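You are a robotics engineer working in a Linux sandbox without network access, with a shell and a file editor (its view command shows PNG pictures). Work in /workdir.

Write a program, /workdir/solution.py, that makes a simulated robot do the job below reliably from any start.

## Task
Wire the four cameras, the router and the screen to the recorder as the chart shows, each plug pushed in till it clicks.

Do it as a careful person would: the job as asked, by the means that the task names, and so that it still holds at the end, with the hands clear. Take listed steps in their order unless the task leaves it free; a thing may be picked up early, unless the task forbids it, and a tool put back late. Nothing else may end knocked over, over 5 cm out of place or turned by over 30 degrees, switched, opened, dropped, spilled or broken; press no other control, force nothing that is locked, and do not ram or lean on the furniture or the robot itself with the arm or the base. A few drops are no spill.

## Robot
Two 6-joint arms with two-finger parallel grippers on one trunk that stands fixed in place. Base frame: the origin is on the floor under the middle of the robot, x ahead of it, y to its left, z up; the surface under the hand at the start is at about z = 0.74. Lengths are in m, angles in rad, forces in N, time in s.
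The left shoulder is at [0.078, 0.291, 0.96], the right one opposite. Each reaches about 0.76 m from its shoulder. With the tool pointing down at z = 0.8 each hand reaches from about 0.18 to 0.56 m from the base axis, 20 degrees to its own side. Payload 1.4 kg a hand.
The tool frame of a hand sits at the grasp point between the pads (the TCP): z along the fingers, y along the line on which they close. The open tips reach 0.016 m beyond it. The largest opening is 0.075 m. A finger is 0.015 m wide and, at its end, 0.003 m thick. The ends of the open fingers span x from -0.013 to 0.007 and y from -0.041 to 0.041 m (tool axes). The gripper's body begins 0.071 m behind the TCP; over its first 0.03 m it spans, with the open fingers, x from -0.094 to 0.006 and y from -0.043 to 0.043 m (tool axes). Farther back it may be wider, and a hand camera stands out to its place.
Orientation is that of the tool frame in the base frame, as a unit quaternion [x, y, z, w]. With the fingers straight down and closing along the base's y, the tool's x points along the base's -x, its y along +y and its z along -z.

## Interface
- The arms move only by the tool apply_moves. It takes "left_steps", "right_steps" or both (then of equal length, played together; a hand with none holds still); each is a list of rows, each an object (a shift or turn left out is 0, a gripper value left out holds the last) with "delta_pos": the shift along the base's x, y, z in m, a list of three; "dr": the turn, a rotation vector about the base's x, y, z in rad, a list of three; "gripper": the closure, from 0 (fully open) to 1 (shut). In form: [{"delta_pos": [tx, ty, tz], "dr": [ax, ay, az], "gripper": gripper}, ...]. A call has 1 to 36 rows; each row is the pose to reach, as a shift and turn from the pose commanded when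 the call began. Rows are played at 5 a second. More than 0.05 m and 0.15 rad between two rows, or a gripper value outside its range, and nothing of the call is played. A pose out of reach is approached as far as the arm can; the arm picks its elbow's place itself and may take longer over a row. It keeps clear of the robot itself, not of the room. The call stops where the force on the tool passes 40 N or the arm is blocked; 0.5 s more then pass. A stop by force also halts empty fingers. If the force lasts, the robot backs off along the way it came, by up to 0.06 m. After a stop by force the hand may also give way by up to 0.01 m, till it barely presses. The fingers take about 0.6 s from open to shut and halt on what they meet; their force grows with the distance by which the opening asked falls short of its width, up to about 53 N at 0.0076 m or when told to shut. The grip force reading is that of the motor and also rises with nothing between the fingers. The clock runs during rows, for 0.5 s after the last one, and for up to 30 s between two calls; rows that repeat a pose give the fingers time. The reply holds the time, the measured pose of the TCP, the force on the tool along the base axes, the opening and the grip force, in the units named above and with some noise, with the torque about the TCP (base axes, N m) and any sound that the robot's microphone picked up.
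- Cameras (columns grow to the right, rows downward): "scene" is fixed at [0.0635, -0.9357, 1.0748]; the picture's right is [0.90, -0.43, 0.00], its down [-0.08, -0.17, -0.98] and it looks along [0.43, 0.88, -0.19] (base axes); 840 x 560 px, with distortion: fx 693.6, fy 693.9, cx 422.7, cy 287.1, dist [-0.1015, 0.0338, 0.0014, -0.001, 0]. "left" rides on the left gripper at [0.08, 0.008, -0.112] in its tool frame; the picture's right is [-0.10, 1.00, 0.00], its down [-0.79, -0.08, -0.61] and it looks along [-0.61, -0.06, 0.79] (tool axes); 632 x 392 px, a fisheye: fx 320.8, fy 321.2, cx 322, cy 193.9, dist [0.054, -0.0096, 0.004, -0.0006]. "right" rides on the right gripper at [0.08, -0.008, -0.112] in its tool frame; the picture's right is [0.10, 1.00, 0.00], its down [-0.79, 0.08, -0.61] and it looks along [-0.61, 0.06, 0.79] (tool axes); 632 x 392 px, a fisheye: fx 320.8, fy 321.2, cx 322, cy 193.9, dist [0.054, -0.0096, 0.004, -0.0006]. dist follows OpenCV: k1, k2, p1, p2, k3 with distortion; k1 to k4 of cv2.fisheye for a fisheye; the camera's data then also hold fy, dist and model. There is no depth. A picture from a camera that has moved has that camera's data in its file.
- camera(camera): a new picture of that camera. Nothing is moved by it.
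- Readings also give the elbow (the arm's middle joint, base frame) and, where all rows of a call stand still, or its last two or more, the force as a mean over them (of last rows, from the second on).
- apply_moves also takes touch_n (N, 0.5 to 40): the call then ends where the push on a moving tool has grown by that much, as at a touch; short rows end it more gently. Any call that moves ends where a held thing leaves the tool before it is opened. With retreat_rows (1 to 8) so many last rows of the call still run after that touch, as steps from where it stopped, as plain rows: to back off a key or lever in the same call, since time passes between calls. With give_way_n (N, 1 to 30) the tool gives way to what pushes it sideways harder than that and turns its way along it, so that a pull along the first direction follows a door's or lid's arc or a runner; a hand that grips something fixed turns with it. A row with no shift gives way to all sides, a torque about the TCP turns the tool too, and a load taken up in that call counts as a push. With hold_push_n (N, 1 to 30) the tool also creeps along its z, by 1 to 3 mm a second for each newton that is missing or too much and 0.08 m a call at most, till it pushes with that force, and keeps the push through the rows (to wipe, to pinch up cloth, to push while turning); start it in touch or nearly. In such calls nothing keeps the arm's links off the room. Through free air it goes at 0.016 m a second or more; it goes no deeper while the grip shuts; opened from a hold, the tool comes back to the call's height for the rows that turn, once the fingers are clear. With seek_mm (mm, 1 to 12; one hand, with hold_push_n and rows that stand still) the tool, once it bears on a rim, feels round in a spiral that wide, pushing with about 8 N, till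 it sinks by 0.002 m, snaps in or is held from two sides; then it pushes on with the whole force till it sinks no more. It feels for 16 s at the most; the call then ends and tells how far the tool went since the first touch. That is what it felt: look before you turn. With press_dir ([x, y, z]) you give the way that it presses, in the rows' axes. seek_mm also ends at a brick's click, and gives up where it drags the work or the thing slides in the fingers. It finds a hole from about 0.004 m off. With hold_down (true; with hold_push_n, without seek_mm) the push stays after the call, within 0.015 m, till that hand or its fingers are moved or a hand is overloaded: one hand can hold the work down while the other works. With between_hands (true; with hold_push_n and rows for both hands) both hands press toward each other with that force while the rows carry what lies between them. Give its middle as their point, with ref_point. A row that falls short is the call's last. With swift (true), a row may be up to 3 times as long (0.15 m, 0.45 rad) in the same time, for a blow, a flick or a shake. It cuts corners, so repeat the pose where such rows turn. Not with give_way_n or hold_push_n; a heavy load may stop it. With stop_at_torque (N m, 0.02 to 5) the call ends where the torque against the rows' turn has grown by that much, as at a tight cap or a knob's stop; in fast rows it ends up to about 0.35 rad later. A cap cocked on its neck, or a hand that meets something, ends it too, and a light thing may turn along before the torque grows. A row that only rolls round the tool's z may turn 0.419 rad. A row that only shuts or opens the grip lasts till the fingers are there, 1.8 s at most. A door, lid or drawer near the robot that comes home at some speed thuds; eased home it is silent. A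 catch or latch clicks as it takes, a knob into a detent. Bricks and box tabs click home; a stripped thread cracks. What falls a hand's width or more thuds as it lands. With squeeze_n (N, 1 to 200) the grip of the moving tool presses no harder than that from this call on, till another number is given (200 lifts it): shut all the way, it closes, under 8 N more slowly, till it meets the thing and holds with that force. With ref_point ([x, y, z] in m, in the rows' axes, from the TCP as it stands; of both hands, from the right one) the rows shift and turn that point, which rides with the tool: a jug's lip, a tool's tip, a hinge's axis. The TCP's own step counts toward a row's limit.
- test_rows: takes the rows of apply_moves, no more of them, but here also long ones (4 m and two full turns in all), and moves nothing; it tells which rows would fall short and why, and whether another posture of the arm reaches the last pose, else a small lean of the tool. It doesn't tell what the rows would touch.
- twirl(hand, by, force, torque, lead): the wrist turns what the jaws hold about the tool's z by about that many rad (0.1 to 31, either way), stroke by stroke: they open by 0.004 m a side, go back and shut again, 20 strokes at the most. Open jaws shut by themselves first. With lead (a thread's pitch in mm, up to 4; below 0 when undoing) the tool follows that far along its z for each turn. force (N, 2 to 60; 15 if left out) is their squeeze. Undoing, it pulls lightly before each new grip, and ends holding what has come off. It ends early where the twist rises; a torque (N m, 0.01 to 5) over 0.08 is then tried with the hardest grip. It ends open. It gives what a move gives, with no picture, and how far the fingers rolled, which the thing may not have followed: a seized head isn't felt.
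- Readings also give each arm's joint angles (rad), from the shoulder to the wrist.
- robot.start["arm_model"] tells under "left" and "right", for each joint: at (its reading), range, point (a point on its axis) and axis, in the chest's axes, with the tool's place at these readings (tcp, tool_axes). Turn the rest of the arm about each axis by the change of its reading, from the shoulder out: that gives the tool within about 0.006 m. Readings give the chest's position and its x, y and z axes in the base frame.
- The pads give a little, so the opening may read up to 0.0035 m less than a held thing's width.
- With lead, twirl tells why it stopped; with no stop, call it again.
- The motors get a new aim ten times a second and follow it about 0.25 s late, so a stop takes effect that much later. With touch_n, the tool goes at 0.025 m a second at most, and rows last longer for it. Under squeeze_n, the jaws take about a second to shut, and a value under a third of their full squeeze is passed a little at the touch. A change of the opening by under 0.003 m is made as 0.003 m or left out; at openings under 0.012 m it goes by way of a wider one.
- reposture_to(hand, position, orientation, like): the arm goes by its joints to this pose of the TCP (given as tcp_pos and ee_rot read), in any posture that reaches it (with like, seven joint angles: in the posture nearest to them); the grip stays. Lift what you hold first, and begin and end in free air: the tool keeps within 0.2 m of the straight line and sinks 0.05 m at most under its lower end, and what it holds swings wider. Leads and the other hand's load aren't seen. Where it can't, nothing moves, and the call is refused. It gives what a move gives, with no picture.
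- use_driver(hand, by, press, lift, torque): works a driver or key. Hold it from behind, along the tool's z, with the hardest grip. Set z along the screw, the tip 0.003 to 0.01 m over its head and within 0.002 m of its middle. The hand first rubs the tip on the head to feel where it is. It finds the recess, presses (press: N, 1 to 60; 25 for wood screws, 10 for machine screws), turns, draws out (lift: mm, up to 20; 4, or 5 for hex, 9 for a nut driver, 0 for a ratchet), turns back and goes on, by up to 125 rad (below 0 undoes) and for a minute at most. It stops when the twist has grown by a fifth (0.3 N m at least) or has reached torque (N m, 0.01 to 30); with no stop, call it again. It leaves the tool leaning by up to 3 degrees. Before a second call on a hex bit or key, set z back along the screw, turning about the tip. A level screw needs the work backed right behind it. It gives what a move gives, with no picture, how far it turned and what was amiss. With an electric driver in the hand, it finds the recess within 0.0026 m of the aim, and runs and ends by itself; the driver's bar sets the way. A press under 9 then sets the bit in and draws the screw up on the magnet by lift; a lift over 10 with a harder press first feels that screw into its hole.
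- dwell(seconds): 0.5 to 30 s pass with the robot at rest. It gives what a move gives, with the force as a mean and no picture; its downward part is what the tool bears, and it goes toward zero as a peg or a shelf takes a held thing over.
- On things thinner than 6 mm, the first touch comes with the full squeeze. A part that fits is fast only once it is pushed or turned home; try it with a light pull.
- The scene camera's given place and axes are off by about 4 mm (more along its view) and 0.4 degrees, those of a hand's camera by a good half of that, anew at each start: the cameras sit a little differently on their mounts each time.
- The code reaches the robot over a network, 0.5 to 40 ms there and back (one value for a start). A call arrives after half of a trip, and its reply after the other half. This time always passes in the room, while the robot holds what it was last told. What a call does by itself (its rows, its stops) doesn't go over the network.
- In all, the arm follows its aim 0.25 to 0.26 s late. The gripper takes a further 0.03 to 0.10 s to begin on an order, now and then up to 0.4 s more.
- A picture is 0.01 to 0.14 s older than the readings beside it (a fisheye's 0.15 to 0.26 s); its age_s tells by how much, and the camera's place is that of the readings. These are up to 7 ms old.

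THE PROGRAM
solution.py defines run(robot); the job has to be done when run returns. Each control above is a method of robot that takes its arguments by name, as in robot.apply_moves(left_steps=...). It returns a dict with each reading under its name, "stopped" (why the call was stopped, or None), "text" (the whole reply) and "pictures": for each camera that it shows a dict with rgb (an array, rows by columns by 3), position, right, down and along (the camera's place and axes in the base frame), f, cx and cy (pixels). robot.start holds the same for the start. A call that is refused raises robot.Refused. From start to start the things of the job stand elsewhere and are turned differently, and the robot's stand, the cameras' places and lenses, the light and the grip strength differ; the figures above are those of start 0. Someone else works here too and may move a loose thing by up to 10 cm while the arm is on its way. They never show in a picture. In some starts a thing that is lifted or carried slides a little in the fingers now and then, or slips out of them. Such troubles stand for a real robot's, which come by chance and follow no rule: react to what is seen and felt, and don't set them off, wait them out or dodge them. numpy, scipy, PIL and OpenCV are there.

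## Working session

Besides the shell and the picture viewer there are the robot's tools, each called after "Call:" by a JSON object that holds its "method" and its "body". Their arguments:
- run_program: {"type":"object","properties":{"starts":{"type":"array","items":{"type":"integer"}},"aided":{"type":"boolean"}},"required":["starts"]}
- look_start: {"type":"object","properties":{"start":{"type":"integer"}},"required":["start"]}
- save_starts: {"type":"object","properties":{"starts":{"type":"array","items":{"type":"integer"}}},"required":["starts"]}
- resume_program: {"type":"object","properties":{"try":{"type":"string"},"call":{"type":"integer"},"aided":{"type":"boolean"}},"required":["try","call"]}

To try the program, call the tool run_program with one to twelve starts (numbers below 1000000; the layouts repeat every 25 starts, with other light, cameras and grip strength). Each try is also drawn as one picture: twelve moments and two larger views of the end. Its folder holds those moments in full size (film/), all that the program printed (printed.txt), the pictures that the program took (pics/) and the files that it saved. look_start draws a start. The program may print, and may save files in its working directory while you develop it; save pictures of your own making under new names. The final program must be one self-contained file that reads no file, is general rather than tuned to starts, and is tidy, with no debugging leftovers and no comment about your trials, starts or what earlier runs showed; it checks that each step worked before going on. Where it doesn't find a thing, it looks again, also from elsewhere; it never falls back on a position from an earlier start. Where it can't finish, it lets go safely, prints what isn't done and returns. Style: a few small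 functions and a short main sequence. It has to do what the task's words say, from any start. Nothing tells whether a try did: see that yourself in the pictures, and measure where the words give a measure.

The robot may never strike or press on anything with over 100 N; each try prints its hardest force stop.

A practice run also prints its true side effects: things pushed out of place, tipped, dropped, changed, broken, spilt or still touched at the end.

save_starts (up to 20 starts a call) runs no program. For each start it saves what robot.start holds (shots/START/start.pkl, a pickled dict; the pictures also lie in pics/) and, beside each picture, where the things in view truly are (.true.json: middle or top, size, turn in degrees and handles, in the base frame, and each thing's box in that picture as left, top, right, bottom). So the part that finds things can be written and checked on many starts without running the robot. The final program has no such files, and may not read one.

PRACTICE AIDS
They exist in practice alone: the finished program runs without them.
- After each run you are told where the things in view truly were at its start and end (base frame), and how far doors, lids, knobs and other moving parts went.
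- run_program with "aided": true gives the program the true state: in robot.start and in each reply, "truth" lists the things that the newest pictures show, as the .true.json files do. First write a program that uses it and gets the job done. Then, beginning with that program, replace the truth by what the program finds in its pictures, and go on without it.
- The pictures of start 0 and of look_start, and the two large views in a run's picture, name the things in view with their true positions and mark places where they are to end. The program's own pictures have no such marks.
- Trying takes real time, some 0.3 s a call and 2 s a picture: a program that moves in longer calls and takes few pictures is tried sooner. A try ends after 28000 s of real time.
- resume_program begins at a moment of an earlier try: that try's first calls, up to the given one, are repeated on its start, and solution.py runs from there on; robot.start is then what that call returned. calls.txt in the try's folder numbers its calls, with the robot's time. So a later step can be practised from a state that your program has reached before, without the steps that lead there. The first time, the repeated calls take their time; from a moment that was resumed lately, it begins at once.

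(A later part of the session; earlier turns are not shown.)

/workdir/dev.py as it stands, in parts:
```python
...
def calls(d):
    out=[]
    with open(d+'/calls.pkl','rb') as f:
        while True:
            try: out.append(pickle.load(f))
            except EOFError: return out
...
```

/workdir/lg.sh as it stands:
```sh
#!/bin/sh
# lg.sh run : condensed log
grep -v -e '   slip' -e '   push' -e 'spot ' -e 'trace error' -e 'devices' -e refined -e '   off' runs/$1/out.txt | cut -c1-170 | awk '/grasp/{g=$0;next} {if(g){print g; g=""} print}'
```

```bash
cd /workdir && ./lg.sh 014_start0 | grep -v -e measure
```

```text
[  16   37.1] ===== 0 ('white', 'ROUTER') {} resume at 16
[  20   46.6] grasp left grip [-8.3  0.   8.7] tilt 0.76 rev False lean 0 open 0.036 leeway 0.73 room 0.005
[  25   55.2] shut 0.0153 53.0 pad [-0.   0.   1.2] tilt 0.76 tipz 1.0
[  34   70.5] felt -0.8
[  37   76.6] enter True (0, 0.001) [2.7 0.2 0.5] [-7.8, 0.6, 2.1]
   [#47 t=86.0] {'heard': 'snap'}
[  48   87.5] press True [15.   1.6 -1.3]
[  51   90.8] PLUGGED ROUTER
[  51   90.8] ===== 1 ('white', 'NET') {} resume at 50
[  55  100.2] grasp left grip [-7.   0.   9.8] tilt 0.62 rev False lean 0 open 0.034 leeway 0.65 room 0.008
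[  60  108.7] shut 0.015 52.9 pad [-0.   0.   4.7] tilt 0.62 tipz 1.0
[  69  123.2] felt -4.5
[  72  129.4] enter True (0, 0.001) [3.8 0.2 1. ] [-6.8, 0.9, 2.0]
   [#80 t=135.8] {'heard': 'snap'}
[  81  137.3] press True [14.8  2.  -0.6]
[  84  140.6] PLUGGED NET
[  84  140.6] ===== 2 ('black', 'MONITOR') {} resume at 83
[  89  153.3] grasp right grip [-8.3  0.   8.7] tilt 0.76 rev False lean 0 open 0.038 leeway 0.85 room 0.005
[  94  162.3] shut 0.0189 53.5 pad [0.6 0.  2.5] tilt 0.76 tipz 0.9
[ 103  177.0] felt -0.9
[ 109  185.8] drawn True [-15.5   0.4  -0.8]
[ 117  197.6] felt 0.2
[ 126  211.9] enter True (0, 0.0025) [ 1.6 -0.2  1.7] [-6.9, 0.7, 3.8]
   [#136 t=220.9] {'heard': 'snap'}
[ 137  222.5] press True [11.1 -1.7 -2. ]
[ 140  225.8] PLUGGED MONITOR
[ 140  225.8] ===== 3 ('black', 'SCREEN') {} resume at 139
[ 144  233.2] grasp right grip [-8.3  0.   8.7] tilt 0.76 rev False lean 0 open 0.038 leeway 0.89 room 0.021
[ 149  241.8] shut 0.0195 53.4 pad [-0.6  0.   1.4] tilt 0.76 tipz 0.8
[ 158  255.7] felt -3.3
[ 163  264.7] enter True (0, 0.001) [ 2.6 -0.5  0.7] [-9.7, -1.9, 2.4]
   [#171 t=271.1] {'heard': 'snap'}
[ 172  272.7] press True [10.6  0.8 -1.3]
[ 175  276.0] PLUGGED SCREEN
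[ 175  276.0] ===== 4 ('yellow', '2') {} resume at 174
[ 179  284.8] grasp right grip [-8.3  0.   8.7] tilt 0.76 rev False lean 0 open 0.034 leeway 0.83 room 0.043
[ 183  291.7] shut 0.015 52.7 pad [-0.1  0.   1.2] tilt 0.76 tipz 0.3
[ 192  306.5] felt -0.6
[ 197  315.3] enter True (0, 0.001) [4.1 0.1 1.3] [-8.4, -4.0, 1.9]
   [#203 t=320.1] {'heard': 'snap'}
[ 204  321.6] press True [14.9 -0.7 -0.9]
[ 207  324.9] PLUGGED 2
[ 207  324.9] ===== 5 ('yellow', 'YARD', (-0.21, 0)) {} resume at 206
[ 212  336.9] grasp left grip [-8.3  0.   8.7] tilt 0.76 rev False lean 0 open 0.036 leeway 0.33 room 0.093
[ 217  345.4] shut 0.015 53.1 pad [0.7 0.  0.9] tilt 0.76 tipz 1.7
[ 222  357.4] laid [-199.6    9.4   50.5] ypr[-17.3  -0.4  -0.6]
[ 222  357.4] ===== 6 ('red', '4') {} resume at 222
[ 226  365.1] grasp left grip [-8.3  0.   8.7] tilt 0.76 rev False lean 0 open 0.034 leeway 0.92 room 0.049
[ 231  374.5] shut 0.015 52.0 pad [0.1 0.  2.3] tilt 0.76 tipz 1.3
[ 236  381.1] FAILED 4
[ 240  391.7] laid [-115.1   46.5   50.4] ypr[-0.1 -0.6 -0.7]
[ 245  403.1] grasp right grip [-8.3  0.   8.7] tilt 0.76 rev False lean 0 open 0.034 leeway 0.34 room 0.050
[ 249  410.3] shut 0.0153 53.1 pad [ 0.3  0.  -0.5] tilt 0.76 tipz 0.7
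[ 258  423.2] felt -1.2
[ 263  431.9] enter True (0, 0.001) [3.8 1.9 0.9] [-7.7, -1.8, 2.1]
   [#269 t=436.4] {'heard': 'snap'}
[ 270  438.0] press True [14.6 -0.7 -0.5]
[ 273  441.2] PLUGGED 4
[ 273  441.2] ===== 7 ('red', 'JETTY') {} resume at 272
[ 278  454.1] grasp left grip [-8.3  0.   8.7] tilt 0.76 rev False lean 0 open 0.034 leeway 0.92 room 0.092
[ 283  462.9] shut 0.015 52.7 pad [-0.8  0.   1.7] tilt 0.76 tipz 1.5
[ 288  469.5] FAILED JETTY
[ 292  480.1] laid [-177.1   48.6   48.4] ypr[-0.  -0.3  0.2]
[ 296  487.2] grasp right grip [-12.3   0.    8.7] tilt 0.76 rev False lean -0.15 open 0.037 leeway 0.08 room 0.144
[ 302  501.3] shut 0.0192 53.5 pad [-4.2  0.   1.1] tilt 0.76 tipz 1.9
red lead to JETTY: the fingers did not close on the plug alone
[ 308  511.3] grasp right grip [-12.3   0.    8.7] tilt 0.76 rev False lean 0 open 0.037 leeway 0.26 room 0.164
[ 313  520.4] shut 0.0 40.9 pad [-5.7  0.  44.8] tilt 0.76 tipz 45.1
red lead to JETTY: the fingers did not close on the plug alone
[ 319  529.5] grasp right grip [-12.3   0.    8.7] tilt 0.76 rev False lean 0 open 0.031 leeway 0.30 room 0.163
[ 324  539.1] shut 0.0 40.9 pad [ 1.5  0.  27.9] tilt 0.76 tipz 29.2
red lead to JETTY: the fingers did not close on the plug alone
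[ 326  542.2] ===== 8 ('yellow', 'YARD') {} resume at 326
[ 331  553.5] grasp left grip [-12.3   0.    8.7] tilt 0.76 rev False lean 0 open 0.024 leeway 0.36 room 0.133
[ 336  561.7] shut 0.015 52.9 pad [-4.   0.   4.9] tilt 0.76 tipz 5.5
[ 341  568.3] FAILED YARD
[ 345  577.2] laid [-176.5   73.7   47.7] ypr[-0.3 -0.4  0.2]
[ 349  582.8] grasp left grip [-8.3  0.   8.7] tilt 0.76 rev False lean 0 open 0.034 leeway 0.68 room 0.080
[ 354  591.1] shut 0.0153 52.8 pad [0.5 0.  1. ] tilt 0.76 tipz 1.7
[ 363  605.0] felt 7.7
[ 367  611.1] drawn True [-15.7   3.    0.8]
[ 371  616.2] FAILED YARD
[ 375  625.9] laid [-173.5  126.    47.2] ypr[3.  5.8 9.4]
[ 379  631.3] grasp left grip [-8.3  0.   8.7] tilt 0.76 rev False lean 0 open 0.034 leeway 0.62 room 0.103
[ 384  639.6] shut 0.0153 53.4 pad [-1.3  0.   0.4] tilt 0.76 tipz 0.8
[ 393  653.0] felt -2.6
[ 398  661.7] enter True (0, 0.001) [ 4.3 -0.1  1.2] [-8.4, 0.9, 3.4]
   [#404 t=666.0] {'heard': 'snap'}
[ 405  667.5] press True [13.3  0.  -1. ]
[ 408  670.8] PLUGGED YARD
not done: no plug is home in 1
not done: no plug is home in 3
not done: no plug is home in GATE
not done: no plug is home in JETTY
not done: no plug is home in PORCH
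[ 409  674.5] END real 1732 cpu 61 missing {'JETTY', '1', 'PORCH', '3', 'GATE'}
```

```bash
cd /workdir && awk '/ 344 /,/ 363 /' runs/014_start4/out.txt | cut -c1-200 | head -30; cat rd.py; python3 - <<'E'
from dev import *
c=calls('runs/014_start4')
for i in (215,216,217,218,350,352,353):
    print(i,c[i][0],c[i][2]['text'][:900].replace('\n',' | '))
E
```

```text
[ 344  516.6] ===== 8 ('yellow', 'YARD') {} resume at 343
[ 345  517.4]    off [ -50.  442. -861.  467.  -92. -338.] [-4.6, 3.1, -2.7] tcp [-122.5 -355.5  318.9]
[ 347  521.8] spot yellow marks 12 ['[-195.8  100.3    6.4] 50 q0.71']
[ 347  521.8] grasp left grip [-12.3   0.    8.7] tilt 0.76 rev False lean 0 open 0.036 leeway 0.17 room 0.120
trace error spot_plugs TypeError('_() takes 3 positional arguments but 4 were given')
[ 349  525.4] grasp left grip [-8.3  0.   8.7] tilt 0.76 rev False lean 0 open 0.026 leeway 0.21 room 0.118
[ 350  527.7]    off [  -4. -101.  -47.  124.    1.   -4.] [0.3, 2.3, 1.6] tcp [-200.5   92.9   89.5]
[ 351  527.7] refined [-196.7  100.9    7.4] ypr[49.7 -2.8 -3.8] 0.61 marks 11
[ 352  530.4]    off [  -3. -161.  -60.  183.    1.  -17.] [1.0, -0.4, 1.1] tcp [-200.4   89.7   89.9]
[ 353  531.5]    off [   0. -188. -103.  242.    3.   -9.] [1.1, -0.4, 0.5] tcp [-201.4   87.1  106.9]
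[ 354  532.9] shut 0.0 40.6 pad [-5.1  0.  90.2] tilt 0.76 tipz 90.8
[ 356  536.2]    off [  -3. -149. -157.  249.    3.   -9.] [-0.7, -0.6, 1.5] tcp [-198.7   87.3  161. ]
yellow lead to YARD: the fingers did not close on the plug alone
[ 357  539.5]    off [  -8.  -29. -309.  291.  -17.   -0.] [2.1, -5.6, 1.9] tcp [-224.2   47.4  229.6]
[ 358  539.5] spot yellow marks 0 ['[-186.2   92.5    6.5] 49 q0.67']
[ 359  542.5]    off [  -6.  -34. -266.  260.  -10.   -0.] [2.3, -4.2, 2.1] tcp [-285.    47.1  218. ]
[ 360  542.5] spot yellow marks 0 ['[-187.    90.7    6.5] 49 q0.72']
[ 360  542.5] grasp left grip [-8.3  0.   8.7] tilt 0.76 rev False lean 0 open 0.026 leeway 0.22 room 0.109
[ 361  546.4]    off [  10.  -61. -208.  229.   13.    9.] [-2.0, 2.0, -0.2] tcp [-179.3   77.4  163.5]
trace error spot_plugs TypeError('_() takes 3 positional arguments but 4 were given')
[ 362  546.4] grasp left grip [-8.3  0.   8.7] tilt 0.76 rev False lean 0 open 0.026 leeway 0.21 room 0.112
[ 363  549.9]    off [   0. -108. -100.  174.    9.   -7.] [0.9, 0.4, 1.7] tcp [-190.8   82.   105.3]
from dev import *
run=sys.argv[1]; cs=calls('runs/'+run)
for i in map(int,sys.argv[2:]):
    n,kw,r=cs[i]
    if n!='apply_moves': print(i,n); continue
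    s='left' if 'left_steps' in kw else 'right'; row=kw[s+'_steps'][-1]
    print(i,s,len(kw[s+'_steps']),'d',np.array(row['delta_pos'])*1000,'tcp',np.array(r[s+'_tcp_pos'])*1000,'F',r[s+'_ft_force'],r[s+'_wrist_torque'],'q',r[s+'_joint angles'],'w',r[s+'_width'],{k:v for k,v in extra(r).items() if v and k not in('t','stops so far')})
215 apply_moves t: 343.2 | left_tcp_pos: [0.2916, 0.4045, 0.9694] | left_ee_rot: [-0.144, 0.986, 0.024, 0.086] | left_ft_force: [-2.3, -2.4, -1.7] | left_wrist_torque: [0.08, 0.0, 0.04] | left_width: 0.0271 | left_grasp_force: 0.0 | left_joint angles: [-0.401, -0.068, 0.0, 1.918, 1.112, 1.574, -0.113] | left_elbow: [0.0621, 0.3009, 1.223] | right_tcp_pos: [0.2767, -0.0359, 0.8024] | right_ee_rot: [0.687, -0.611, -0.291, -0.267] | right_ft_force: [0.2, 0.1, -2.7] | right_wrist_torque: [0.05, -0.04, 0.0] | right_width: 0.015 | right_grasp_force: 53.0 | right_joint angles: [0.658, 0.288, 0.0, 2.438, -0.091, 0.906, -0.853] | right_elbow: [0.1349, -0.2419, 1.2131] | right joints allow a turn about the tool's z of: [3.142, -1.222] | chest position: [0.0, -0.0, 0.96] | chest axes: [[1.0, 0.0, 0.0], [0.0, 1.0, 0.0], [0.0, 0.0, 1.0]]
216 apply_moves t: 348.6 | left_tcp_pos: [0.2916, 0.4045, 0.9694] | left_ee_rot: [-0.144, 0.986, 0.024, 0.086] | left_ft_force: [-2.0, -1.1, -1.4] | left_wrist_torque: [0.08, -0.02, 0.05] | left_width: 0.0271 | left_grasp_force: 0.1 | left_joint angles: [-0.401, -0.068, 0.0, 1.918, 1.112, 1.574, -0.113] | left_elbow: [0.0621, 0.3009, 1.223] | right_tcp_pos: [0.2804, -0.0631, 0.8257] | right_ee_rot: [0.036, 0.954, -0.009, 0.298] | right_ft_force: [1.7, -0.3, -0.3] | right_wrist_torque: [0.01, 0.06, 0.11] | right_width: 0.0152 | right_grasp_force: 53.1 | right_joint angles: [0.977, 0.199, 0.0, 2.307, 0.3, 2.086, 0.963] |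 right_elbow: [0.1, -0.24, 1.219] | right hand out of reach, approached as far as the arm can: row 20 (row 20: the arm would meet the robot's body; short by 0.01 m and 0.07 rad) | right joints allow a turn about the tool's z of: [1.047, -2.269] | chest position: [0.0, -0.0, 0.96] | chest axes: [[1.0, 0.0, 0.0], [0.0, 1.0, 0.0], 
217 apply_moves t: 351.3 | left_tcp_pos: [0.2916, 0.4045, 0.9694] | left_ee_rot: [-0.144, 0.986, 0.024, 0.086] | left_ft_force: [-3.1, -1.2, -1.3] | left_wrist_torque: [0.06, -0.04, 0.03] | left_width: 0.0271 | left_grasp_force: 0.0 | left_joint angles: [-0.401, -0.068, 0.0, 1.918, 1.112, 1.574, -0.113] | left_elbow: [0.0621, 0.3009, 1.223] | right_tcp_pos: [0.2803, -0.0607, 0.8258] | right_ee_rot: [0.012, 0.956, 0.005, 0.294] | right_ft_force: [0.1, -1.7, 0.3] | right_wrist_torque: [0.07, 0.05, 0.04] | right_width: 0.0152 | right_grasp_force: 53.4 | right_joint angles: [0.97, 0.185, 0.0, 2.325, 0.262, 2.053, 0.904] | right_elbow: [0.0991, -0.2428, 1.219] | right hand out of reach, approached as far as the arm can: row 11 (row 11: the arm would meet the robot's body; short by 0.004 m and 0.017 rad) | right joints allow a turn about the tool's z of: [1.047, -2.094] | chest position: [0.0, -0.0, 0.96] | chest axes: [[1.0, 0.0, 0.0], [0.0, 1.0, 
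218 apply_moves t: 352.7 | left_tcp_pos: [0.2916, 0.4045, 0.9694] | left_ee_rot: [-0.144, 0.986, 0.024, 0.086] | left_ft_force: [-2.3, -1.8, -2.3] | left_mean force: [-2.2, -2.01, -1.62] | left_wrist_torque: [0.09, -0.01, 0.04] | left_width: 0.0271 | left_grasp_force: 0.1 | left_joint angles: [-0.401, -0.068, 0.0, 1.918, 1.112, 1.574, -0.113] | left_elbow: [0.0621, 0.3009, 1.223] | right_tcp_pos: [0.2803, -0.0607, 0.8259] | right_ee_rot: [0.012, 0.956, 0.005, 0.294] | right_ft_force: [0.6, 0.0, 1.2] | right_mean force: [0.46, -0.28, 0.99] | right_wrist_torque: [0.0, 0.06, 0.07] | right_width: 0.0271 | right_grasp_force: 0.0 | right_joint angles: [0.969, 0.185, 0.0, 2.327, 0.262, 2.053, 0.904] | right_elbow: [0.0991, -0.2428, 1.219] | right joints allow a turn about the tool's z of: [1.047, -2.094] | chest position: [0.0, -0.0, 0.96] | chest axes: [[1.0, 0.0, 0.0], [0.0, 1.0, 0.0], [0.0, 0.0, 1.0]]
350 apply_moves t: 527.7 | left_tcp_pos: [0.3006, 0.0037, 0.8288] | left_ee_rot: [-0.303, 0.877, 0.13, 0.349] | left_ft_force: [0.3, 2.3, 1.6] | left_wrist_torque: [-0.03, 0.09, -0.01] | left_width: 0.0257 | left_grasp_force: 0.0 | left_joint angles: [1.103, 0.665, 0.0, 1.621, 1.059, 2.311, 1.847] | left_elbow: [0.1428, 0.1369, 1.168] | left hand out of reach, approached as far as the arm can: row 7 (row 7: the arm would meet the robot's body; short by 0.011 m and 0.017 rad) | right_tcp_pos: [0.3688, -0.4395, 1.053] | right_ee_rot: [0.013, 0.995, 0.029, 0.098] | right_ft_force: [-3.7, 2.6, -3.3] | right_wrist_torque: [0.03, -0.03, 0.01] | right_width: 0.0601 | right_grasp_force: 0.0 | right_joint angles: [-0.44, 0.328, 0.0, 1.129, 1.529, 1.438, -0.401] | right_elbow: [0.155, -0.345, 1.21] | left joints allow a turn about the tool's z of: [0.0, -0.175] | chest position: [0.0, -0.0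, 0.96] | chest axes: [[1.0, 0.0, 0.0], [0.0, 1.0, 0.0], [0.0, 0
352 apply_moves t: 530.4 | left_tcp_pos: [0.3002, -0.0009, 0.8303] | left_ee_rot: [-0.308, 0.875, 0.125, 0.35] | left_ft_force: [1.0, -0.4, 1.1] | left_wrist_torque: [0.08, 0.06, -0.04] | left_width: 0.0257 | left_grasp_force: 0.1 | left_joint angles: [1.11, 0.674, 0.0, 1.602, 1.073, 2.311, 1.868] | left_elbow: [0.1421, 0.135, 1.166] | left hand out of reach, approached as far as the arm can: row 10 (row 10: the arm would meet the robot's body; short by 0.006 m and 0.0 rad) | right_tcp_pos: [0.3688, -0.4395, 1.053] | right_ee_rot: [0.013, 0.995, 0.029, 0.098] | right_ft_force: [-3.1, 2.9, -2.0] | right_wrist_torque: [0.0, -0.01, -0.03] | right_width: 0.0601 | right_grasp_force: 0.0 | right_joint angles: [-0.44, 0.328, 0.0, 1.129, 1.529, 1.438, -0.401] | right_elbow: [0.155, -0.345, 1.21] | left joints allow a turn about the tool's z of: [0.0, -0.175] | chest position: [0.0, -0.0, 0.96] | chest axes: [[1.0, 0.0, 0.0], [0.0, 1.0, 0.0], [0.0, 0.
353 apply_moves t: 531.5 | left_tcp_pos: [0.2991, -0.0021, 0.8442] | left_ee_rot: [-0.311, 0.875, 0.122, 0.352] | left_ft_force: [1.1, -0.4, 0.5] | left_wrist_torque: [0.03, 0.03, -0.06] | left_width: 0.0257 | left_grasp_force: 0.0 | left_joint angles: [1.114, 0.648, 0.0, 1.587, 1.114, 2.311, 1.876] | left_elbow: [0.139, 0.139, 1.1709] | left hand out of reach, approached as far as the arm can: row 3 (row 3: the arm would meet the robot's body; short by 0.008 m and 0.0 rad) | right_tcp_pos: [0.3689, -0.4395, 1.053] | right_ee_rot: [0.013, 0.995, 0.029, 0.098] | right_ft_force: [-2.7, 3.4, -3.0] | right_wrist_torque: [0.05, -0.02, -0.07] | right_width: 0.0601 | right_grasp_force: 0.0 | right_joint angles: [-0.44, 0.328, 0.0, 1.129, 1.529, 1.438, -0.401] | right_elbow: [0.155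, -0.345, 1.21] | left joints allow a turn about the tool's z of: [0.0, -0.175] | chest position: [0.0, -0.0, 0.96] | chest axes: [[1.0, 0.0, 0.0], [0.0, 1.0, 0.0], [0.0, 0
```

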